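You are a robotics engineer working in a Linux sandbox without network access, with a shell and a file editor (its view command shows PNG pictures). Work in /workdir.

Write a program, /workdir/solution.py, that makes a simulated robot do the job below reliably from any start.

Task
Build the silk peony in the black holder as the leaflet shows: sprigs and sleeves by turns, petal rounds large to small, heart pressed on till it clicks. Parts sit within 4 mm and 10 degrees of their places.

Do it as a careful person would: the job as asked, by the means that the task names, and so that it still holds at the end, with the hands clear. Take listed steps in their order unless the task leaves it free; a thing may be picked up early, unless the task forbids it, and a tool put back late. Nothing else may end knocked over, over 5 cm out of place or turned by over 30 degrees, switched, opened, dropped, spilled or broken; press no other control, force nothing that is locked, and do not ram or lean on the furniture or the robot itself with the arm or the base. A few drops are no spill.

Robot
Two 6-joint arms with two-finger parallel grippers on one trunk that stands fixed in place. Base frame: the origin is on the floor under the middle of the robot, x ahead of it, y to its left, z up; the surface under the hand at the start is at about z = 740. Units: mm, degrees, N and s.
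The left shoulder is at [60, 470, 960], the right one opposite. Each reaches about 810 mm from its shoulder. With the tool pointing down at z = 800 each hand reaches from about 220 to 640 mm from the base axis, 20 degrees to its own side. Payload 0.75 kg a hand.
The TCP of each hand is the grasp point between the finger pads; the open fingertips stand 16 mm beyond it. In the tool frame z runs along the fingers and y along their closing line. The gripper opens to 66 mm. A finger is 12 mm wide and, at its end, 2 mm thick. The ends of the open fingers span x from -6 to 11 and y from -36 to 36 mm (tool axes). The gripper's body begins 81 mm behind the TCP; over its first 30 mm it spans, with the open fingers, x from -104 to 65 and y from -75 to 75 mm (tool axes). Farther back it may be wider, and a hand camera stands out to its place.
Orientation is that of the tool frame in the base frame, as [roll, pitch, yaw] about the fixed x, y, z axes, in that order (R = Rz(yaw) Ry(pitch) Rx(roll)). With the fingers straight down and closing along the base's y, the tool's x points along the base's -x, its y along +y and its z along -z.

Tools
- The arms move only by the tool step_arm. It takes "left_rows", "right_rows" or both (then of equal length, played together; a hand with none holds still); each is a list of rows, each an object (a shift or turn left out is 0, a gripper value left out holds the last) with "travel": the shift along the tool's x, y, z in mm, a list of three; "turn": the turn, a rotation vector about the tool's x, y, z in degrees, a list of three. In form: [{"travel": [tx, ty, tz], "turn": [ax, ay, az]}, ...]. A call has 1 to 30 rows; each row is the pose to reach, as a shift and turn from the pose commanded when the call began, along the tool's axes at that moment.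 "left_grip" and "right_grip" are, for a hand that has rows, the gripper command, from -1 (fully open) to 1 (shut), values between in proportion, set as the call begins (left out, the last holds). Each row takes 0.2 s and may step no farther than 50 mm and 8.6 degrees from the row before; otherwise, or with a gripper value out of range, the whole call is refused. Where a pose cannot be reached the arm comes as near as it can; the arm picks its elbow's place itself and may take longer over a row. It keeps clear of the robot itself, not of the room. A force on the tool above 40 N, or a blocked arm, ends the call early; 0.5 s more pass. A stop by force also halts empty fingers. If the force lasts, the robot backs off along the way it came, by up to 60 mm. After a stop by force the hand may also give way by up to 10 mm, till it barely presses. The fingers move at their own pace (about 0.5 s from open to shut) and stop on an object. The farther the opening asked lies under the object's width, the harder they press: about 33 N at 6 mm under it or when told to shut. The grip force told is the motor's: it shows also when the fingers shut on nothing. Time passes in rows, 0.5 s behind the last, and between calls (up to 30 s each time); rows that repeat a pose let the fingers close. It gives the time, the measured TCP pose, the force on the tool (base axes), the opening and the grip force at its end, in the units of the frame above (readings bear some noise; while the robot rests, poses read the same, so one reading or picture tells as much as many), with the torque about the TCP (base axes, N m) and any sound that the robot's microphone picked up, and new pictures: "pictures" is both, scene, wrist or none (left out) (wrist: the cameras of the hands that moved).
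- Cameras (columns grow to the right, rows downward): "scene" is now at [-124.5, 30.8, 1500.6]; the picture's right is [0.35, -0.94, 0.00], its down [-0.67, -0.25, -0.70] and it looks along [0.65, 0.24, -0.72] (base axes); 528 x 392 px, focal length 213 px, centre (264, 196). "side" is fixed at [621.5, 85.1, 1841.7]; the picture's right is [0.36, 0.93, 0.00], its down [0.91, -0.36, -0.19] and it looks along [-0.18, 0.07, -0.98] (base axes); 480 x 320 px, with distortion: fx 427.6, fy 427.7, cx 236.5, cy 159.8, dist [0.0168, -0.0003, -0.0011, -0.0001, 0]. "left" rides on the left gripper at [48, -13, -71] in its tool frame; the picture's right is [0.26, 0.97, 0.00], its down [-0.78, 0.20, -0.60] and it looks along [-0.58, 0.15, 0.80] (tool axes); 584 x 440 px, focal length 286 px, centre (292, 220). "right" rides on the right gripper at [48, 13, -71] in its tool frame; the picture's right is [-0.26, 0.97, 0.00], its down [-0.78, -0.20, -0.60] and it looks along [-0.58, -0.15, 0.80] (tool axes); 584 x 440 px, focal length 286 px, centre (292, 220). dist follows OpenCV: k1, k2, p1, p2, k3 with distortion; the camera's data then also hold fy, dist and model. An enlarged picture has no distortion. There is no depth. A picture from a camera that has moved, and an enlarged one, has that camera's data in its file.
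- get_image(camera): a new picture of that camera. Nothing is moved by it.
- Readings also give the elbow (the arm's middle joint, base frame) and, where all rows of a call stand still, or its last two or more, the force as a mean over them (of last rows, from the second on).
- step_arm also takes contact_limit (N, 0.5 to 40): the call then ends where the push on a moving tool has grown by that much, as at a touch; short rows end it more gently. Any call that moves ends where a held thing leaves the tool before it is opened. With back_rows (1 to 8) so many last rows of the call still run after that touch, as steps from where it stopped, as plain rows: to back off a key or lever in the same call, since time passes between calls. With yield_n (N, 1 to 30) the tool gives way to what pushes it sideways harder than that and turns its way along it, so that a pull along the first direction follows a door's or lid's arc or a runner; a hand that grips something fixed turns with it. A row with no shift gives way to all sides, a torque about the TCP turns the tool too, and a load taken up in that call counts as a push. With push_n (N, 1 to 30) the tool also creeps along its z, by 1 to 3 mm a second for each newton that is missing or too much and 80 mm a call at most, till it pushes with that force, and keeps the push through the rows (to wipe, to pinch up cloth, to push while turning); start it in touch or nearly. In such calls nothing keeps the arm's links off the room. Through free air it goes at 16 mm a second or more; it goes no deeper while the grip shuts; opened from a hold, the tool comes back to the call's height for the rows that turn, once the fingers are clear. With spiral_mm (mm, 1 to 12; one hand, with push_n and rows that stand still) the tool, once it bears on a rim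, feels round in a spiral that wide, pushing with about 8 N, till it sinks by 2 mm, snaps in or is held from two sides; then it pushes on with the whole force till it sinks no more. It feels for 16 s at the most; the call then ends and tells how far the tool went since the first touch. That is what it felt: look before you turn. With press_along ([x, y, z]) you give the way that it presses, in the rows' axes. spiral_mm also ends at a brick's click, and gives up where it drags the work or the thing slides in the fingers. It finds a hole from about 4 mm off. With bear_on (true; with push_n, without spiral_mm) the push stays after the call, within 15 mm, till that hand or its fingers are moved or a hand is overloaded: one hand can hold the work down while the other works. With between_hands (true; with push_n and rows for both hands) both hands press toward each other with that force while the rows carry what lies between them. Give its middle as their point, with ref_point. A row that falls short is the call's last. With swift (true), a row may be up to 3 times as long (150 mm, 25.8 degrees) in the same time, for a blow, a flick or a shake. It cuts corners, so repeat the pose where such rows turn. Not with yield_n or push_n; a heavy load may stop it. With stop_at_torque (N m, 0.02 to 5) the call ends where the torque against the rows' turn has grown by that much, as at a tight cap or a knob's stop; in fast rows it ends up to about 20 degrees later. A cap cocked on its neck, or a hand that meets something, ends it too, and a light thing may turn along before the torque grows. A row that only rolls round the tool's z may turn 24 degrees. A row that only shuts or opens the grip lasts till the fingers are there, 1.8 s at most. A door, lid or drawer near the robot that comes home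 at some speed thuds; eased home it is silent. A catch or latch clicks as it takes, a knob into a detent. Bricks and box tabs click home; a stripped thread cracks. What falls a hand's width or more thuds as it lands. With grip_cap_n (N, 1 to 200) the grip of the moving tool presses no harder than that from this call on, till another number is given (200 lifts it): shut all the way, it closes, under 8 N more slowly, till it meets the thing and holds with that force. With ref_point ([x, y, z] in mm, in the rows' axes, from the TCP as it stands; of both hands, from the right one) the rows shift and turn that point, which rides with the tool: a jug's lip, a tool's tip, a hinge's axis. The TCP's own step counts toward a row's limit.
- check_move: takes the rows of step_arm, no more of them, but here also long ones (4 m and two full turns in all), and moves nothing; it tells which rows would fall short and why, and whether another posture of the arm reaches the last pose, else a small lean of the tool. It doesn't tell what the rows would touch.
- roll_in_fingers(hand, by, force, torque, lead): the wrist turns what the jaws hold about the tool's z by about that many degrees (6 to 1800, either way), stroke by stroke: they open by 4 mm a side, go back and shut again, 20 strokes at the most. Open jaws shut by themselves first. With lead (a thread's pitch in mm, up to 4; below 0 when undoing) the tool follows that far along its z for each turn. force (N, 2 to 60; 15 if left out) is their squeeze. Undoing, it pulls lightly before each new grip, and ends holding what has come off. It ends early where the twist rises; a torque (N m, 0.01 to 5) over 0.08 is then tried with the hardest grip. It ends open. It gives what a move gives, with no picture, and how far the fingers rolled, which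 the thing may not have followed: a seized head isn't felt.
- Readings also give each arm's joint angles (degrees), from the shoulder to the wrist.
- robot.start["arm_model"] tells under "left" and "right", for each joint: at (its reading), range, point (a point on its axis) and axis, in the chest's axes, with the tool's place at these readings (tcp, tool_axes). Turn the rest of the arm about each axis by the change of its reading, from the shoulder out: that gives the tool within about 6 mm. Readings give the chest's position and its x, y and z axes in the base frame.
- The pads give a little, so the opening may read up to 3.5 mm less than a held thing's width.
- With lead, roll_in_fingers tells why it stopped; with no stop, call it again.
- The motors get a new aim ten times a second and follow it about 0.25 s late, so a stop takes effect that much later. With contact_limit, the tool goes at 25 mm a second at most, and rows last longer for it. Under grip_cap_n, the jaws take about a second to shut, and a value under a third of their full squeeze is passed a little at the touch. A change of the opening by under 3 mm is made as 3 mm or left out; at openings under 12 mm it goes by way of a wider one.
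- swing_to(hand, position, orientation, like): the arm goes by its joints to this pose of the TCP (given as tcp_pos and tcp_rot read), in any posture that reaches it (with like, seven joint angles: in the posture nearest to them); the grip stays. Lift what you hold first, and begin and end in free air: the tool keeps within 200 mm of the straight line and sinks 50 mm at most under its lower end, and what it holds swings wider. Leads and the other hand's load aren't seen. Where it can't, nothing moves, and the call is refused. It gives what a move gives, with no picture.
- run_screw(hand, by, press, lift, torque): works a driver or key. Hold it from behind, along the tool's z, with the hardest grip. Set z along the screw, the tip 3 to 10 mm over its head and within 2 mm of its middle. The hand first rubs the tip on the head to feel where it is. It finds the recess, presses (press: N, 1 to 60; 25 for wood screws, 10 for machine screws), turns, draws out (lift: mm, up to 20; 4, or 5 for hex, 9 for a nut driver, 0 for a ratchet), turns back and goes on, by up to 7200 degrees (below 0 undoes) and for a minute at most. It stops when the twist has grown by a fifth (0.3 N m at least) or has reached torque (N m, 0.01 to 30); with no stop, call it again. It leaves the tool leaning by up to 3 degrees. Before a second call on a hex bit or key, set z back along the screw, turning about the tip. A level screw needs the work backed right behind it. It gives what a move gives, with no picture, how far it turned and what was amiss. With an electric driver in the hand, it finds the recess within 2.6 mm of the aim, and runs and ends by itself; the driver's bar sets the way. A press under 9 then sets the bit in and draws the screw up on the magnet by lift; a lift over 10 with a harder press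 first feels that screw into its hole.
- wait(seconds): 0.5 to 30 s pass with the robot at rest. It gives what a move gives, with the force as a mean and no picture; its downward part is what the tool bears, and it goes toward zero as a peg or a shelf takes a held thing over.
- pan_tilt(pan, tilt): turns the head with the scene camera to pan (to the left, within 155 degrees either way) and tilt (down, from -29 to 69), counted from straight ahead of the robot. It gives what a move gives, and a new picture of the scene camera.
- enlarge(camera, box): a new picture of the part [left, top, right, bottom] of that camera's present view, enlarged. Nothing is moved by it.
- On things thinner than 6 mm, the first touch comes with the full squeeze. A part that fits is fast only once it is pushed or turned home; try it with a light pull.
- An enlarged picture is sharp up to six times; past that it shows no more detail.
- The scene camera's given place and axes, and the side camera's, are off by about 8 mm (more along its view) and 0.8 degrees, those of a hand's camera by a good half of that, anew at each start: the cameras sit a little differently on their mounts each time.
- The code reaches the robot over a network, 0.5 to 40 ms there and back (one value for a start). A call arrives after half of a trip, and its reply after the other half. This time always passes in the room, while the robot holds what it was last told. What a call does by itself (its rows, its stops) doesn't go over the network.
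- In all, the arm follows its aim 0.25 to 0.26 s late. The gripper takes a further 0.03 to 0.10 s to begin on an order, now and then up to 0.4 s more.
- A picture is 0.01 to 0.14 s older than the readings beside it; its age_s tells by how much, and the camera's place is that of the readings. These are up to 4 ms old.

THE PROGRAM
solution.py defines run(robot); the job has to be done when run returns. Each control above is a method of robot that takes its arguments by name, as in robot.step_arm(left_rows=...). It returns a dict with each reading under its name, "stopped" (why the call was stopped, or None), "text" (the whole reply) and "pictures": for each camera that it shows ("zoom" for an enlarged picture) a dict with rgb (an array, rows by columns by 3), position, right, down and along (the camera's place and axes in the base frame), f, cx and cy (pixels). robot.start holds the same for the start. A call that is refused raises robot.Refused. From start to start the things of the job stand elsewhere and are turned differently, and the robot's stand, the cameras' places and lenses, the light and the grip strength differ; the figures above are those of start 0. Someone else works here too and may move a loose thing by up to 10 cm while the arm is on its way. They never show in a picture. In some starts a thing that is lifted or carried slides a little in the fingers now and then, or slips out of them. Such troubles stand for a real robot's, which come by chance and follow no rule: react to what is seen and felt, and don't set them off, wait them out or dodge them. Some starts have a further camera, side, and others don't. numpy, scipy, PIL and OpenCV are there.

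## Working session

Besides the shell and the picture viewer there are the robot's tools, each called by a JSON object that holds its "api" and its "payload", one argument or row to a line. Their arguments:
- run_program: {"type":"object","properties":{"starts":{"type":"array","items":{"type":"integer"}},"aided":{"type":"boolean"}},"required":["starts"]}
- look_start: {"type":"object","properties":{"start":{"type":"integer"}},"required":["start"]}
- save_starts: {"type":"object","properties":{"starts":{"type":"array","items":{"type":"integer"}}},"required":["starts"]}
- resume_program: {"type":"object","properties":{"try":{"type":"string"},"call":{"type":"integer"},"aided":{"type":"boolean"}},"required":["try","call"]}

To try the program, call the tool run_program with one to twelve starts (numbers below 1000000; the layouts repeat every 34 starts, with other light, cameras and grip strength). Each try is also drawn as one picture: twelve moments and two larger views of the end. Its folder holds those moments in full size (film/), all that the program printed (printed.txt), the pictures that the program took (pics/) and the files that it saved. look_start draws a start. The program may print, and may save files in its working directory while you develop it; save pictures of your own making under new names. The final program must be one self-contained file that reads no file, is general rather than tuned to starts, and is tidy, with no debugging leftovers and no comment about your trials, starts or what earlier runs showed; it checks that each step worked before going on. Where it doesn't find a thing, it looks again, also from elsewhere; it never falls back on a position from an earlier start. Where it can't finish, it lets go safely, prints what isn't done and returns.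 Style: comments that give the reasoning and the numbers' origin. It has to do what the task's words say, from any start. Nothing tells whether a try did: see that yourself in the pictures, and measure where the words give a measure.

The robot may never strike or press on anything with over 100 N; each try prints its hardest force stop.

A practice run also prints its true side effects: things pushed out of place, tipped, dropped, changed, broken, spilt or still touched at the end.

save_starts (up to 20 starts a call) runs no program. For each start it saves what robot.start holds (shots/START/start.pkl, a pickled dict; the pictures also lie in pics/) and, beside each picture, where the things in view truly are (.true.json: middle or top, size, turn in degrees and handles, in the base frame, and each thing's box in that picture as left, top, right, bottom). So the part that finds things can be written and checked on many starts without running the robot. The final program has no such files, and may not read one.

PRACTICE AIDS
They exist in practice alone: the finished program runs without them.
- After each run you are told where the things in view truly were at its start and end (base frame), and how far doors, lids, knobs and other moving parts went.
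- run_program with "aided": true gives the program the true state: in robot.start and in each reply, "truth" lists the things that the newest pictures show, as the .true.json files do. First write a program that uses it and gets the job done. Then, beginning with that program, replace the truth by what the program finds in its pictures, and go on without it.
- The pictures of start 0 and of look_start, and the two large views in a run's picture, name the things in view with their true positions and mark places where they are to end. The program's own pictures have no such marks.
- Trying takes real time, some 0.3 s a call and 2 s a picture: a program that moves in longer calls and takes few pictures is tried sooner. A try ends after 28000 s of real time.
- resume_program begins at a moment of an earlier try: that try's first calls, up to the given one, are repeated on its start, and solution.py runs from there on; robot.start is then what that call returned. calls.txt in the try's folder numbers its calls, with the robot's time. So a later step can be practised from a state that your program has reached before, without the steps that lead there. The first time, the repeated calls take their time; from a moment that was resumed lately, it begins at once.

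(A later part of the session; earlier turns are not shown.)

```bash
cd /workdir && cat src/70_job.py
```

```text
# ----------------------------------------------------------------- the table

class Bench:
    """Seeing and moving things on the table."""

    def __init__(self, robot):
        self.link, self.robot = Link(robot), robot
        self.left, self.right = Arm(self.link, "left"), Arm(self.link, "right")
        self.arms = [self.left, self.right]
        self.scene = self.white = self.room = None
        self.parts = []                     # what stands on the table
        self.tip, self.done = None, 0       # the wire's tip, and how many of the steps are done
        self.held = None                    # arm, part and grasp
        self.setbacks = 0                   # within the present step
        self.margin = 0                     # round the flower

    def find(self, kind, width=0):
        return [part for part in self.parts if part.kind == kind and part.width == width]

    def flower(self):
        """What the stem and the parts on it take up, as in Part.discs. A sprig may point any way."""
        discs = [(self.tip, 8, TIP + 10)] if self.done else []
        for (kind, width), seat in list(zip(STEPS, SEATS))[1:self.done]:
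            _, radius, top = Part(kind, seat * UP, width=width).discs()[-1]
            discs.append((self.tip, (FLOWER_RADIUS if kind == "sprig" else radius) + self.margin, top))
        return discs

    def heights(self, *without):
        return self.room.heights([disc for part in self.parts if part not in without for disc in part.discs()] + self.flower())

    def other(self, arm):
        return self.right if arm is self.left else self.left

    def room_for(self, arm, heights=None):
        return clearance(arm, self.other(arm), heights or self.heights())

    def travel(self, arm, joints, heights=None):
        corners = None if joints is None else plan_path(arm.joints(), joints, self.room_for(arm, heights))
        log("travel", arm.side, joints, corners and len(corners))
        if corners is None:
            raise Trouble(f"the {arm.side} arm has no free way")
        arm.follow(corners)

    def park(self, arm):
        """Out of the scene camera's view of the table, and out of the other arm's way."""
        joints = arm.solve(np.array([290, -520 * MIRROR[arm.side], 1080.0]), lean(-10 * MIRROR[arm.side], 10))
        if self.room is None:               # the hands start far above the table
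            arm.follow([joints])
        elif abs(arm.joints() - joints).max() > 8:
            self.travel(arm, joints)

    def park_both(self):
        for arm in self.arms:
            self.park(arm)

    def scene_view(self, point, width):
        box = enlarge_box(View(self.robot.start["pictures"]["scene"], *self.scene), point, width)
        return View(self.robot.enlarge(camera="scene", box=box)["pictures"]["zoom"], *self.scene)

    def scene_views(self):
        self.park_both()
        return [self.scene_view(np.array([x, y, TABLE]), 400) for y in (-360, -80, 200, 480) for x in (370, 640)]

    def flower_outline(self):
        return cylinder(self.tip, max(radius for _, radius, _ in self.flower()) + 6, TABLE + 45, TIP + 10) if self.done else None

    def survey(self, views):
        survey = Survey(views, self.white, self.flower_outline())
        # What stood on the table where the flower now hides it is taken to be still there.
        hidden = [part for part in self.parts if self.done and part.top[2] < TABLE + 100 and survey.hides(part)]
        self.parts, self.room = survey.parts + hidden, Room(survey)
        # A calyx that lies on a sprig shows only in part, and so passes for one sleeve too many.
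        sleeves, sprigs = self.find("sleeve"), self.find("sprig")
        if len(sleeves) > STEPS[self.done:].count(("sleeve", 0)) and sprigs and not self.find("calyx"):
            min(sleeves, key=lambda part: min(norm(part.top - sprig.top) for sprig in sprigs)).kind = "calyx"
        log("survey", [(str(p), p.top.round().tolist()) for p in self.parts], len(hidden))

    def search(self, kind, width):
        """Look for such a part with the hands' cameras, all round the holder: the flower hides some table from the head."""
        marks = circle(at_height(self.tip, TABLE), 170, 8)
        for arm in self.arms:
            arm.set_opening(66)
            for joints in study_poses(arm, marks, 10):
                if not self.find(kind, width) and self.room_for(arm)(joints)[0] > 35:
                    self.travel(arm, joints)
                    view = arm.look()
                    view.covered = arm.covered
                    seen = Survey([view], arm.white, self.flower_outline()).parts
                    log("search", [(str(p), p.top.round().tolist()) for p in seen])
                    self.parts += [part for part in seen if (part.kind, part.width) == (kind, width)]
            self.park(arm)

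    def calibrate(self):
        """The readings are degrees off. The hubs, seen from many postures and by the scene camera, tell by how much."""
        told = self.scene = told_pose(self.link.move("pan_tilt", pan=8, tilt=47)["pictures"]["scene"])
        tiles = self.scene_views()
        self.white = table_colour(tiles)
        self.survey(tiles)
        studies = []
        for arm in self.arms:
            views = []
            for joints in study_poses(arm, [part.top for part in self.parts if part.kind in ("round", "holder", "sprig")], 14):
                self.travel(arm, joints)
                views.append(arm.look())
            self.park(arm)
            arm.covered, arm.corners = find_fingers(arm, views)
            for view in views:
                view.covered = arm.covered
            arm.white = table_colour(views)
            studies.append((views, arm.white))
        # First only the rounds and the holder, which cannot be mistaken for each other; then every hole, close to its place.
        for window, kinds in ((60, ("round", "holder")), (9, ("round", "holder", "sprig", "calyx", "sleeve"))):
            parts = [part for part in self.parts if part.kind in kinds]
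            sightings = [[(number, pixel - view.centre, view.focal, view.joints) for view in views for number, part in enumerate(parts)
                          if views is tiles or norm(view.place - part.top) < 450
                          if (pixel := find_hole(view, white, part, 9 if views is tiles else window)) is not None]
                         for views, white in studies + [(tiles, self.white)]]
            if min(map(len, sightings)) < 8:
                raise Trouble("too few hubs were seen to calibrate the arms")
            values, miss = adjust(self.arms, told, parts, sightings)
            self.scene = told[0] + values[36:39], turn(values[39:42]) @ told[1]
            for arm, errors, (views, _) in zip(self.arms, values[:36].reshape(2, 18), studies):
                arm.errors = errors
                for view in views:
                    view.place, view.axes = arm.camera(view.joints)
            for view in tiles:
                view.place, view.axes = self.scene
            self.survey(tiles)
        log("calibrated", miss, list(map(len, sightings)), values[:42])
        for part, top in zip(parts, values[42:].reshape(-1, 3)):
            twin = min(self.find(part.kind, part.width), key=lambda other: norm(other.top - top))
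            if norm(twin.top - top) < 14 and top[2] > twin.top[2] - 2.5:        # else it was another part's hole
                twin.top = top

    def fits(self, arm, grasp, heights, elbow):
        """Whether the arm gets to the grasp and out again, its elbow bent by that much at least, touching nothing."""
        joints = arm.solve(grasp.tcp, grasp.axes)
        return (joints is not None and joints[2] > elbow and joints[1] < JOINT_HIGH[1] - (elbow - JOINT_LOW[2]) / 4
                and (grasp.tcp - HAND * grasp.axes[:, 2])[0] > 258      # check_move refuses low wrists nearer than 250
                and heights.gap(grasp.tcp + finger_points(grasp.opening + 1) @ grasp.axes.T, exact=True) > grasp.room
                and heights.gap(arm_points(arm, joints, BODY))[0] > 8
                and arm.solve(grasp.tcp + 45 * UP - 8 * arm.outward(grasp.tcp), grasp.axes) is not None)

    def grasps(self, arm, part, heights, elbows=(36, 22)):
        """The ways in which the arm can take the part, best first."""
        out = azimuth_of(arm.outward(part.top))
        if part.lying():                  # leaning back, so that a quarter turn forward sets it upright
            halves = (0, 180) if part.kind == "sleeve" else (0,)
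            options = [(abs(tilt + 30) / 10, azimuth_of(part.axis) + half, tilt) for half in halves for tilt in (-30, -15, 0, 15, 30)]
        else:
            yaws = [(0, out + swing) for swing in range(-180, 180, 15)]
            if part.kind == "sprig":        # the fingers must come down between the leaves
                yaws = [(abs(skew) / 12, part.yaw + half + skew) for half in (0, 180) for skew in range(-40, 41, 10)]
            options = [(cost + abs(tilt - 18) / 8, yaw, tilt) for cost, yaw in yaws for tilt in (-25, -12, 0, 10, 18, 24, 30, *range(34, 56, 3))
                       if tilt <= STEEPEST.get(part.width, 43)]
        random = np.random.default_rng(self.setbacks)       # what has failed is not tried in just the same way again
        options.sort(key=lambda option: option[0] + abs(wrap(option[1] - out)) / 45 + min(self.setbacks, 1) * random.uniform())
        if reach(arm.side, part.top) < SPAN + 30:
            for elbow, (_, yaw, tilt) in itertools.product(elbows, options):
                if self.fits(arm, grasp := Grasp(part, yaw, tilt), heights, elbow):
                    yield grasp

    def come_down(self, arm, offset, point, axes, tolerance):
        """Ever shorter steps, all downward and outward: joints that never reverse keep their lag, so the last is exact."""
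        out, pushes, miss = arm.outward(point), [], point - arm.point(offset)
        for height in (28, 18, 11, 6, 3, 1, 0, 0, 0, 0):
            # A short step back would turn only the light wrist, and so swing the fingers farther out.
            back = 0.2 * height if height > 10 else min(0.2 * height, miss @ out)
            arm.approach(offset, point + min(height, -miss[2]) * UP - back * out, axes if height > 10 else None, pace=4)
            miss = point - arm.point(offset)
            pushes.append(arm.value("wrist_force")[2])
            lack = norm((miss - min(miss @ out, 0) * out)[:2])
            if height < 4 and miss[2] > -0.8 and lack < tolerance + max(miss[2], 0) / 3:      # each correction lets it sag
                break
            if height < 15 and pushes[-1] > max(np.median(pushes[:3]), 3) + 6:       # sinking joints read 3 N or more; this is a touch
                break
        log("down", miss, turn_of(arm.pose()[1] @ axes.T), np.array(pushes), "out", round(miss @ out, 2))
        return miss

    def inspect(self, arm, part, views):
        """Set the part's place, and how a small one lies, by close pictures from two sides."""
        top, axis, miss = None, UP, np.inf
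        if part.kind in PROFILE:
            top, axis, miss = fit_outline(views, arm.white, part)
            log("outline", part, top, axis, miss)
        if miss > 0.45 and not part.lying():        # no outline of its own, or one that merges with a neighbour's
            pixels = [match_hole(view, arm.white, part, 26 if part.width else 18, part.top) for view in views]
            if all(pixel is not None for pixel in pixels):
                (top, miss), axis = triangulate(views, pixels), UP
        if miss > 2.5 or top is None:
            raise Trouble(f"the {part} is not where it was")
        log("inspect", part, top, top - part.top, miss)
        # The depth is the least sure, but the table, the 8 mm pin board and the stem's rest are level and of known height.
        level, height = None, top[2] - 2 * miss
        if axis[2] > 0.99:
            axis, level = UP, TABLE + HUB_HEIGHT[part.kind] + 8 * (height > TABLE + HUB_HEIGHT[part.kind] + 4)
        elif abs(axis[2]) < 0.25 and part.kind == "stem":
            axis, level = heading(azimuth_of(axis)), STEM_REST if top[2] > STEM_REST - 6 else TABLE + 5.5
        elif abs(axis[2]) < 0.14 and part.kind == "sleeve":
            axis, level = heading(azimuth_of(axis)), TABLE + 5.5 + 8 * (top[2] > TABLE + 9.5)
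        if level and height < level + (10 if part.kind == "stem" else 3.5):
            top = views[-1].on_level(views[-1].pixel(top), level)
        part.top, part.axis = top, axis

    def first_look(self, arm, part, grasp, heights):
        """A posture above the grasp and to its side, so that this view and the one from just above it give the depth."""
        hand = np.r_[BODY, finger_points(grasp.opening)]
        needed = np.concatenate([circle(part.top - part.axis * HUB_HEIGHT[part.kind] * share, 14, 8) for share in (0, 0.5, 1)])
        for aside, up, back in itertools.product((50, -50, 30, -30, 0), (100, 70), (25, 0, 50, -25, 75)):
            joints = arm.solve(grasp.tcp + up * UP - back * heading(grasp.yaw) + aside * grasp.axes[:, 1], grasp.axes)
            if joints is not None and arm.sees(joints, needed) and heights.gap(arm_points(arm, joints, hand))[0] > 20:
                return joints
        return arm.solve(grasp.tcp + 45 * UP - 8 * arm.outward(part.top), grasp.axes)

    def take(self, arm, part, grasp):
        """Look at the part closely, grip it and lift it. False if it lies otherwise than the grasp was meant for."""
        self.park(self.other(arm))
        heights, out = self.heights(), arm.outward(part.top)
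        arm.set_opening(grasp.opening)
        self.travel(arm, self.first_look(arm, part, grasp, heights), heights)
        middle, width = part.top - part.axis * HUB_HEIGHT[part.kind] / 2, max(75, 50 + 1.4 * HUB_HEIGHT[part.kind])
        views = [arm.look(middle, width + 20)]
        arm.approach(grasp.offset, grasp.point + 42 * UP - 8 * out, grasp.axes)
        if not arm.sees(arm.joints(), circle(part.top, 6, 8)):      # the camera sits 13 mm aside: let it look between the fingers
            arm.approach(grasp.offset, grasp.point + 42 * UP + 0.45 * arm.mount[0][1] * grasp.axes[:, 1], grasp.axes)
        views.append(arm.look(middle, width))
        axis = part.axis
        self.inspect(arm, part, views)
        if abs(axis @ part.axis) < 0.7:
            return False
        grasp = Grasp(part, azimuth_of(part.axis * np.sign(part.axis @ heading(grasp.yaw))) if part.lying() else grasp.yaw, grasp.tilt)
        tolerance = min((grasp.opening - grasp.width) / 6, 1.8)
        miss = self.come_down(arm, grasp.offset, grasp.point, grasp.axes, tolerance)
        if max(miss[2], -miss @ out) > 2.2:         # a joint gave way: once more
            arm.leave(45 * UP - 10 * out)
            self.come_down(arm, grasp.offset, grasp.point, grasp.axes, 1.5 * tolerance)
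        arm.set_opening(0, grip_cap_n=grasp.force)
        # The fingers have centred it; along their other axes it sits where it stood.
        tcp, axes = arm.pose()
        grasp.up = unit(axes.T @ grasp.axes @ grasp.up * [1, 0, 1])
        grasp.foot = axes.T @ (grasp.tcp + grasp.axes @ grasp.foot - tcp) * [1, 0, 1]
        log("gripped", part, arm.opening(), grasp.yaw, grasp.tilt, grasp.up, grasp.foot)
        if not -4 < arm.opening() - grasp.width < 2:
            raise Trouble(f"the {part} was not gripped")
        self.parts.remove(part)
        self.held = arm, part, grasp
        arm.load = (np.concatenate([circle(at_height(middle, z), radius, 12) for middle, radius, top in part.discs()[::2]
                                    for z in (top, grasp.point[2] - 4)]) - tcp) @ axes
        arm.leave(75 * UP - 12 * out)
        if not self.holds():
            raise Trouble(f"the {part} did not stay in the fingers")
        return True

    def holds(self):
        return self.held is not None and self.held[0].opening() > 4

    def let_go(self, opening, away):
        arm = self.held[0]
        self.held, arm.load = None, arm.load[:0]
        arm.set_opening(opening)
        log("opened", opening, arm.opening())
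        arm.leave(away)

    def free_place(self, arm, part, grasp, wanted, passing):
        """The part as it would stand on the handiest bare spot that is wanted, and the yaw of the hand that puts it there.

        The spot is in the left hand's reach if the part is passing, else outside the shared patch."""
        chart, heights = self.room.chart, self.heights()
        room = cv2.distanceTransform(np.uint8(self.room.spare & (heights.exact == TABLE)), cv2.DIST_L2, 5)
        spots = chart.points[::9, ::9].reshape(-1, 3) * [1, 1, 0] + TABLE * UP
        far = np.maximum(reach(arm.side, spots), reach("left", spots) * passing)
        usable = (far < SPAN - 10) & (passing | ~shared(spots)) & (room[chart.index(spots)] > 20)
        spots, far = spots[usable], far[usable]
        cost = norm(spots - part.top) / 3 + 2 * np.maximum(0, far - 560) + 6 * np.maximum(0, 45 - room[chart.index(spots)])
        options, refused = [], []
        for swing in range(-180, 180, 15):
            askew = abs(wrap(grasp.yaw + swing - azimuth_of((spots - SHOULDER[arm.side]).T)))
            free = np.all([room[chart.index(spots + middle)] > radius + 6 for middle, radius, _ in part.moved(0 * UP, swing).discs()], 0)
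            options += [(cost[k] + askew[k], k, swing) for k in np.flatnonzero(free & (askew < (181 if part.lying() else 80)))]
        for _, k, swing in sorted(options):
            moved, turned = part.moved(spots[k], swing), swing * (part.kind == "sprig" or part.lying())
            if any(turned == other and norm(spots[k] - spot) < 20 for spot, other in refused):
                continue
            if self.fits(arm, Grasp(moved, grasp.yaw + swing, grasp.tilt), heights, 32):
                if wanted(moved):
                    return moved, grasp.yaw + swing
                refused.append((spots[k], turned))
        return None

    def put(self, moved, yaw):
        """Set the held part down in that place."""
        arm, part, grasp = self.held
        goal, out = Grasp(moved, yaw, grasp.tilt), arm.outward(moved.top)
        axes = goal.axes if moved.lying() else grasp.upright(yaw)
        point = goal.tcp + goal.axes @ goal.foot
        self.travel(arm, arm.solve(point + 45 * UP - 8 * out - axes @ grasp.foot, axes))
        self.come_down(arm, grasp.foot, point, axes, 4)
        part.top, part.yaw, part.axis = moved.top, moved.yaw, moved.axis
        self.parts.append(part)
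        self.let_go(grasp.opening, 75 * UP - 12 * out)

    def relocation(self, part, wanted, arms=None, passing=True):
        """Arm, grasp, place and yaw that bring the part to a free place that is wanted; None if none of the arms can."""
        for arm in arms or sorted(self.arms, key=lambda arm: reach(arm.side, part.top)):
            least = -90
            for grasp in itertools.islice(self.grasps(arm, part, self.heights(part)), 100):
                if grasp.tilt > least:          # only a hand that leans more gets farther
                    if place := self.free_place(arm, part, grasp, wanted, passing):
                        return arm, grasp, *place
                    least = grasp.tilt + 8
        return None

    def relocate(self, part, *wishes):
        """False if there is no way. True if the part was moved, or was found to lie otherwise than was thought."""
        if plan := self.relocation(part, *wishes):
            arm, grasp, moved, yaw = plan
            log("relocate", part, arm.side, part.top, moved.top, yaw)
            if self.take(arm, part, grasp):
                self.put(moved, yaw)
        return plan is not None

    def draw_near(self, part):
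        """Lift a cup whose hub is out of reach by its nearest petal, and set it down closer. False if neither hand can."""
        heights, radius = self.heights(part), part.width / 2
        for arm, far, aside, tilt in itertools.product(sorted(self.arms, key=lambda arm: reach(arm.side, part.top)),
                                                       (70, 50, 30), (0, 20, -20, 40, -40, 55, -55), (25, 35, 45)):
            # One finger goes inside the cup and one outside, 9 mm down its wall, which slopes like the hand.
            out = arm.outward(part.top)
            way, grasp = -heading(azimuth_of(out) + aside), Grasp(part, azimuth_of(out), tilt)
            grasp.axes, grasp.opening = grasp.axes @ turn([0, 0, 90 * MIRROR[arm.side]]), 24
            point = at_height(part.top - out * (radius - 4), TABLE + CUP_HEIGHT[part.width] - 9)
            grasp.tcp, end = point - grasp.axes @ PAD, copy.copy(grasp)
            end.tcp = grasp.tcp + far * way
            lane = np.concatenate([circle(part.top + way * along, radius + 4) for along in range(20, far + 11, 10)])
            if (heights.exact[heights.chart.index(lane)] == TABLE).all() and all(self.fits(arm, pose, heights, 22) for pose in (grasp, end)):
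                log("draw", part, arm.side, part.top, far, aside, tilt)
                self.park(self.other(arm))
                arm.set_opening(grasp.opening)
                self.travel(arm, arm.solve(grasp.tcp + 45 * UP - 8 * out, grasp.axes))
                self.come_down(arm, PAD, point, grasp.axes, 2)
                arm.set_opening(0, grip_cap_n=8)
                log("pinched", arm.opening(), arm.value("grip_force"), arm.value("wrist_force"))
                log("look", arm.look(part.top, 110) and "")
                arm.leave(30 * UP - 6 * out)
                arm.approach(PAD, point + far * way + 30 * UP - 8 * out, grasp.axes)
                log("look", arm.look(part.top + far * way + 20 * UP, 110) and "")
                self.come_down(arm, PAD, point + far * way + UP, grasp.axes, 4)
                arm.set_opening(grasp.opening)
                part.top = part.top + far * way
                log("look", arm.look(part.top, 110) and "")
                arm.leave(60 * UP - 30 * out)
                return True
        return False
```

```bash
cd /workdir && cat src/10_base.py src/20_arm.py src/dev_head.py
```

```text
import copy
import itertools
import re

import cv2
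import numpy as np
from scipy import ndimage
from scipy.optimize import least_squares
from scipy.spatial import cKDTree
from scipy.spatial.transform import Rotation

TABLE = 740.0
UP = np.array([0.0, 0.0, 1.0])


class Trouble(Exception):
    """A step that could not be done; the text says which and why."""


# ------------------------------------------------------------------ geometry

def turn(vector):
    """Rotation matrix (or matrices) of a rotation vector in degrees."""
    return Rotation.from_rotvec(np.array(vector, float), degrees=True).as_matrix()


def turn_of(matrix):
    return Rotation.from_matrix(matrix).as_rotvec(degrees=True)


def norm(vector):
    return np.linalg.norm(vector, axis=-1)


def unit(vector):
    return np.asarray(vector, float) / norm(vector)[..., None]


def heading(azimuth):
    return np.array([np.cos(np.radians(azimuth)), np.sin(np.radians(azimuth)), 0.0])


def azimuth_of(vector):
    return np.degrees(np.arctan2(vector[1], vector[0]))


def wrap(angle, period=360.0):
    return (angle + period / 2) % period - period / 2


def at_height(point, z):
    return np.array([point[0], point[1], z], float)


def lean(yaw, tilt):
    """Tool axes with the fingers down and leaning toward the azimuth yaw, the hand camera behind them."""
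    return turn([0, 0, yaw]) @ turn([0, -tilt, 0]) @ np.diag([-1.0, 1.0, -1.0])


# ---------------------------------------------------------------- kinematics
# Link lengths and joint ranges are those of robot.start["arm_model"]; the third of its seven joints is locked.

SHOULDER = {"left": np.array([60.0, 470.0, 960.0]), "right": np.array([60.0, -470.0, 960.0])}
MIRROR = {"left": -1.0, "right": 1.0}
UPPER_ARM = np.array([60.0, 0.0, 300.0])
FOREARM, HAND = 300.0, 200.0
FLANGE = np.array([[0, 0, 1.0], [0, 1, 0], [-1, 0, 0]])
# The elbow is straight at 11 degrees; 22 costs only 3 mm of reach and leaves room to correct.
JOINT_LOW = np.array([-165.0, -95.0, 22.0, -160.0, -100.0, -160.0])
JOINT_HIGH = np.array([165.0, 68.5, 160.0, 160.0, 120.0, 160.0])


def about(axis, angle):
    """Rotation matrices about a coordinate axis, for an array of angles."""
    cos, sin = np.cos(np.radians(angle)), np.sin(np.radians(angle))
    i, j = (axis + 1) % 3, (axis + 2) % 3
    matrix = np.zeros(np.shape(angle) + (3, 3))
    matrix[..., axis, axis] = 1
    matrix[..., i, i] = matrix[..., j, j] = cos
    matrix[..., i, j], matrix[..., j, i] = -sin, sin
    return matrix


def forward(side, joints):
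    """TCP, tool axes, wrist and elbow for one set of joint angles or for an array of them."""
    q, mirror = np.moveaxis(np.asarray(joints, float), -1, 0), MIRROR[side]
    axes = about(2, mirror * q[0]) @ about(1, q[1])
    elbow = SHOULDER[side] + axes @ UPPER_ARM
    axes = axes @ about(1, q[2] - 90)
    wrist = elbow + FOREARM * axes[..., 0]
    axes = axes @ about(0, mirror * q[3]) @ about(1, q[4]) @ about(0, mirror * q[5])
    return wrist + HAND * axes[..., 0], axes @ FLANGE, wrist, elbow


def inverse(side, tcp, axes, near=None):
    """Joint angles, elbow up; the wrist is bent down unless near asks otherwise. Too far gives a straight elbow."""
    mirror, upper = MIRROR[side], norm(UPPER_ARM)
    wrist = tcp - HAND * axes[:, 2] - SHOULDER[side]
    waist = azimuth_of(wrist)
    bend = np.arccos(np.clip((wrist @ wrist - upper ** 2 - FOREARM ** 2) / (2 * upper * FOREARM), -1, 1))
    kink = np.arctan2(UPPER_ARM[0], UPPER_ARM[2])
    inner = np.arctan2(FOREARM * np.sin(bend), upper + FOREARM * np.cos(bend))
    shoulder = np.degrees(np.arctan2(norm(wrist[:2]), wrist[2]) - inner - kink)
    elbow = np.degrees(bend + kink)
    rest = (about(2, waist) @ about(1, shoulder + elbow - 90)).T @ axes @ FLANGE.T
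    roll, pitch, spin = np.degrees([np.arctan2(rest[1, 0], -rest[2, 0]), np.arccos(np.clip(rest[0, 0], -1, 1)),
                                    np.arctan2(rest[0, 1], rest[0, 2])])
    plain = np.array([mirror * waist, shoulder, elbow, mirror * roll, pitch, mirror * spin])
    flipped = np.r_[plain[:3], wrap(plain[3] + 180), -pitch, wrap(plain[5] + 180)]
    if near is not None and norm(flipped - near) < norm(plain - near):
        return flipped
    return plain


# ------------------------------------------------------------------ pictures

class View:
    """A picture with the best known place of its camera."""

    def __init__(self, picture, place, axes):
        self.covered, self.joints = None, 0     # of a hand's camera: mask of the fingers, and the arm's joint angles
        self.rgb, self.focal = picture["rgb"], picture["f"]
        self.centre = np.array([picture["cx"], picture["cy"]]) - 0.5     # pixel middles count from 0
        self.place, self.axes = place, axes
        self.size = np.array(self.rgb.shape[1::-1])

    def depth(self, points):
        return (points - self.place) @ self.axes[:, 2]

    def pixel(self, points):
        local = (np.asarray(points, float) - self.place) @ self.axes
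        return self.centre + self.focal * local[..., :2] / np.maximum(local[..., 2:], 1.0)

    def ray(self, pixel):
        flat = (np.asarray(pixel, float) - self.centre) / self.focal
        return unit(np.concatenate([flat, np.ones_like(flat[..., :1])], -1) @ self.axes.T)

    def on_level(self, pixel, z):
        ray = self.ray(pixel)
        return self.place + ray * ((z - self.place[2]) / ray[..., 2:])

    def clear(self, pixel):
        return 1 if self.covered is None else 1 - cv2.remap(self.covered.astype(np.uint8), pixel, None, cv2.INTER_NEAREST)

    def shows(self, points, margin=0):
        pixel = self.pixel(points)
        return ((pixel >= margin) & (pixel <= self.size - 1 - margin)).all(-1)


def told_pose(picture):
    axes = np.array([picture["right"], picture["down"], picture["along"]], float).T
    return np.array(picture["position"], float), Rotation.from_matrix(axes).as_matrix()


def enlarge_box(view, point, width):
    """A box of the picture's own shape round point, about width mm wide there; six times is the sharp limit."""
    half = view.size / 2 * np.clip(width * view.focal / view.depth(point) / view.size[0], 1 / 6, 1)
    middle = np.clip(view.pixel(point), half, view.size - half)
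    return [int(round(v)) for v in np.r_[middle - half, middle + half]]


# ---------------------------------------------------------------------- arms

def true_chain(side, joints, errors):
    """forward() with the arm's errors: six joint offsets, then the shift and the turn of its foot."""
    tcp, axes, wrist, elbow = forward(side, joints + errors[:6])
    foot, shoulder = turn(errors[9:12]), SHOULDER[side]
    tcp, wrist, elbow = ((point - shoulder) @ foot.T + shoulder + errors[6:9] for point in (tcp, wrist, elbow))
    return tcp, foot @ axes, wrist, elbow


class Link:
    """The robot, its last reply that had readings, and whether a click has been heard with no pop after it."""

    def __init__(self, robot):
        self.robot, self.reply, self.clicked = robot, robot.start, False

    def move(self, control, **arguments):
        self.reply = getattr(self.robot, control)(**arguments)
        if sound := re.search("heard:.*(snap|click|pop)", self.reply["text"]):
            self.clicked = sound[1] != "pop"
        return self.reply


class Arm:
    """One arm. Poses in and out are true ones; errors (see calibrate) leads from the readings to them."""

    def __init__(self, link, side):
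        self.link, self.robot, self.side = link, link.robot, side
        self.errors = np.zeros(18)          # 12 for true_chain, then the shift and turn of the camera on the hand
        self.command = self.read()          # rows count from the commanded pose, so it is followed here
        self.load = np.zeros((0, 3))        # points on what the hand holds, in tool axes
        self.white = self.covered = self.corners = None     # see calibrate
        tcp, axes = self.command
        place, camera = told_pose(self.robot.start["pictures"][side])
        self.mount = axes.T @ (place - tcp), axes.T @ camera

    def value(self, name):
        return self.link.reply[f"{self.side}_{name}"]

    def read(self):
        angles = Rotation.from_euler("xyz", self.value("tcp_rot"), degrees=True)
        return np.array(self.value("tcp_pos"), float), angles.as_matrix()

    def joints(self, pose=None):
        """Joint angles of a read pose, which is told more finely than the angles are."""
        return inverse(self.side, *(pose or self.read()), np.delete(self.value("joint angles"), 2))

    def pose(self):
        return true_chain(self.side, self.joints(), self.errors)[:2]

    def point(self, offset):
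        tcp, axes = self.pose()
        return tcp + axes @ offset

    def outward(self, point):
        return heading(azimuth_of(point - SHOULDER[self.side]))

    def opening(self):
        return self.value("gripper_width")

    def solve(self, tcp, axes):
        """The joint readings for a true pose; None if it is out of reach or the wrist would be nearly straight."""
        foot, shoulder = turn(self.errors[9:12]), SHOULDER[self.side]
        tcp = foot.T @ (tcp - self.errors[6:9] - shoulder) + shoulder
        joints = inverse(self.side, tcp, foot.T @ axes) - self.errors[:6]
        return joints if (joints > JOINT_LOW).all() and (joints < JOINT_HIGH).all() and joints[4] > 12 else None

    def camera_on_hand(self, errors):
        return self.mount[0] + errors[12:15], turn(errors[15:18]) @ self.mount[1]

    def camera(self, joints, errors=None):
        errors = self.errors if errors is None else errors
        (tcp, axes), (place, turned) = true_chain(self.side, joints, errors)[:2], self.camera_on_hand(errors)
        return tcp + axes @ place, axes @ turned

    def sees(self, joints, points, margin=2):
        """Whether the camera would show all the points in that posture, so many pixels off its fingers and its edge."""
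        picture, fingers = self.robot.start["pictures"][self.side], finger_points(self.opening())
        view, hand = View(picture, *self.camera(joints)), View(picture, *self.camera_on_hand(self.errors))
        outlines = [cv2.convexHull(hand.pixel(fingers[way * fingers[:, 1] > 0]).astype(np.float32)) for way in (-1, 1)]
        return view.shows(points, margin).all() and all(cv2.pointPolygonTest(outline, pixel.tolist(), True) < -margin
                                                        for outline in outlines for pixel in view.pixel(points))

    def view(self, picture):
        place, camera = told_pose(picture)
        axes = camera @ self.mount[1].T
        joints = self.joints((place - axes @ self.mount[0], axes))
        view = View(picture, *self.camera(joints))
        view.joints = joints
        return view

    def look(self, point=None, width=None):
        """A new picture of the hand's camera; with point and width, enlarged to that many mm round the point."""
        if point is None:
            return self.view(self.robot.get_image(camera=self.side)["pictures"][self.side])
        whole = View(self.robot.start["pictures"][self.side], *self.camera(self.joints()))
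        return self.view(self.robot.enlarge(camera=self.side, box=enlarge_box(whole, point, width))["pictures"]["zoom"])

    def play(self, poses, grip=None, **options):
        """Command these read poses, one a row."""
        for first in range(0, len(poses), 30):
            (tcp, axes), rows = self.command, poses[first:first + 30]
            options[f"{self.side}_rows"] = [{"travel": (axes.T @ (p - tcp)).tolist(), "turn": turn_of(axes.T @ a).tolist()} for p, a in rows]
            if grip is not None:
                options[f"{self.side}_grip"] = grip
            reply = self.link.move("step_arm", **options)
            if reply["stopped"] or "out of reach" in reply["text"]:     # a row that falls short is the call's last
                log("SHORT", len(rows), re.findall(r"out of reach.*", reply["text"]))
                self.command = self.read()
                raise Trouble(f"the {self.side} arm stopped short: {reply['stopped'] or 'out of reach'}")
            self.command = rows[-1]

    def settle(self):
        """After a stop the commanded pose is known only roughly; a move to an absolute pose makes it exact again."""
        tcp, axes = self.command
        angles = Rotation.from_matrix(axes).as_euler("xyz", degrees=True)
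        self.link.move("swing_to", hand=self.side, position=tcp.tolist(), orientation=angles.tolist(), like=self.value("joint angles"))

    def follow(self, corners, pace=40):
        """Go straight in joint space through the corners, at most pace mm and 7 degrees a row, easing in and out."""
        corners = np.array([self.joints(self.command), *corners])
        fine = np.concatenate([np.linspace(a, b, 40) for a, b in zip(corners, corners[1:])])
        tcp, axes = forward(self.side, fine)[:2]
        steps = np.maximum(norm(np.diff(tcp, axis=0)) / pace, norm(turn_of(axes[:-1].transpose(0, 2, 1) @ axes[1:])) / 7)
        along = np.r_[0, np.cumsum(steps)]
        speeds = np.r_[0.3, 0.6, np.ones(int(max(0, np.ceil(along[-1] - 1.9)))), 0.6, 0.3, 0.1]
        marks = np.cumsum(speeds) / speeds.sum() * along[-1]
        rows = np.stack([np.interp(marks, along, column) for column in fine.T], -1)
        self.play(list(zip(*forward(self.side, rows)[:2])))

    def shift(self, travel, rotation=(0, 0, 0), pace=10, **options):
        """Move the command by a shift and a turn (base axes), never to where the elbow would be straight."""
        tcp, axes = self.command
        travel, rotation = np.asarray(travel, float), np.asarray(rotation, float)
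        count = int(max(1, np.ceil(norm(travel) / pace), np.ceil(norm(rotation) / 5)))
        poses = []
        for part in np.arange(1, count + 1) / count:
            place, turned = tcp + travel * part, turn(rotation * part) @ axes
            wrist = place - HAND * turned[:, 2] - SHOULDER[self.side]
            poses.append((place - unit(wrist) * max(0, norm(wrist) - 605), turned))
        self.play(poses, **options)

    def leave(self, travel):
        """Move by travel from where the tool is, whatever lead the command has built up."""
        self.shift(travel + (self.read()[0] - self.command[0]) * UP, pace=14)

    def set_opening(self, width, **options):
        self.play([self.command], grip=1 - width / 33, **options)

    def approach(self, offset, point, axes=None, **options):
        """Shift the command by what the tool point offset still lacks to point; the joints' lag carries over."""
        tcp, now = self.pose()
        axes = now if axes is None else axes
        self.shift(point - tcp - axes @ offset, turn_of(axes @ now.T), **options)
        return point - self.point(offset)


import pickle, time, traceback
np.set_printoptions(precision=2, suppress=True, linewidth=220)
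class Rec:
    n=0; t=0
    def __init__(s,robot): s.r=robot; s.start=robot.start; s.Refused=robot.Refused; dump('start',pack(robot.start))
    def __getattr__(s,name):
        def call(**k):
            r=getattr(s.r,name)(**k); Rec.n+=1; Rec.t=r.get('time',Rec.t)
            if 'heard' in r.get('text',''): log('HEARD',[l for l in r['text'].split('\n') if 'heard' in l])
            dump(name,Rec.n,{a:b for a,b in k.items() if 'rows' not in a},pack(r)); return r
        return call
def log(*a):
    with open('log.txt','a') as f: f.write(f'{Rec.n} {Rec.t:.0f}s '+' '.join(str(x) for x in a)+'\n')
def pack(r):
    r=dict(r)
    r['pictures']={k:dict(v,rgb=cv2.imencode('.png',v['rgb'])[1].tobytes()) for k,v in r.get('pictures',{}).items()}
    return r
def dump(tag,*a):
    with open('data.pkl','ab') as f: pickle.dump((tag,)+a,f)
_view=Arm.view
def view(self,picture):
    v=_view(self,picture); dump('view',Rec.n,self.side,v.place,v.axes,self.white); return v
Arm.view=view
def guarded(f,robot):
    try: f(Rec(robot))
    except Exception: log(traceback.format_exc()[-900:])
```

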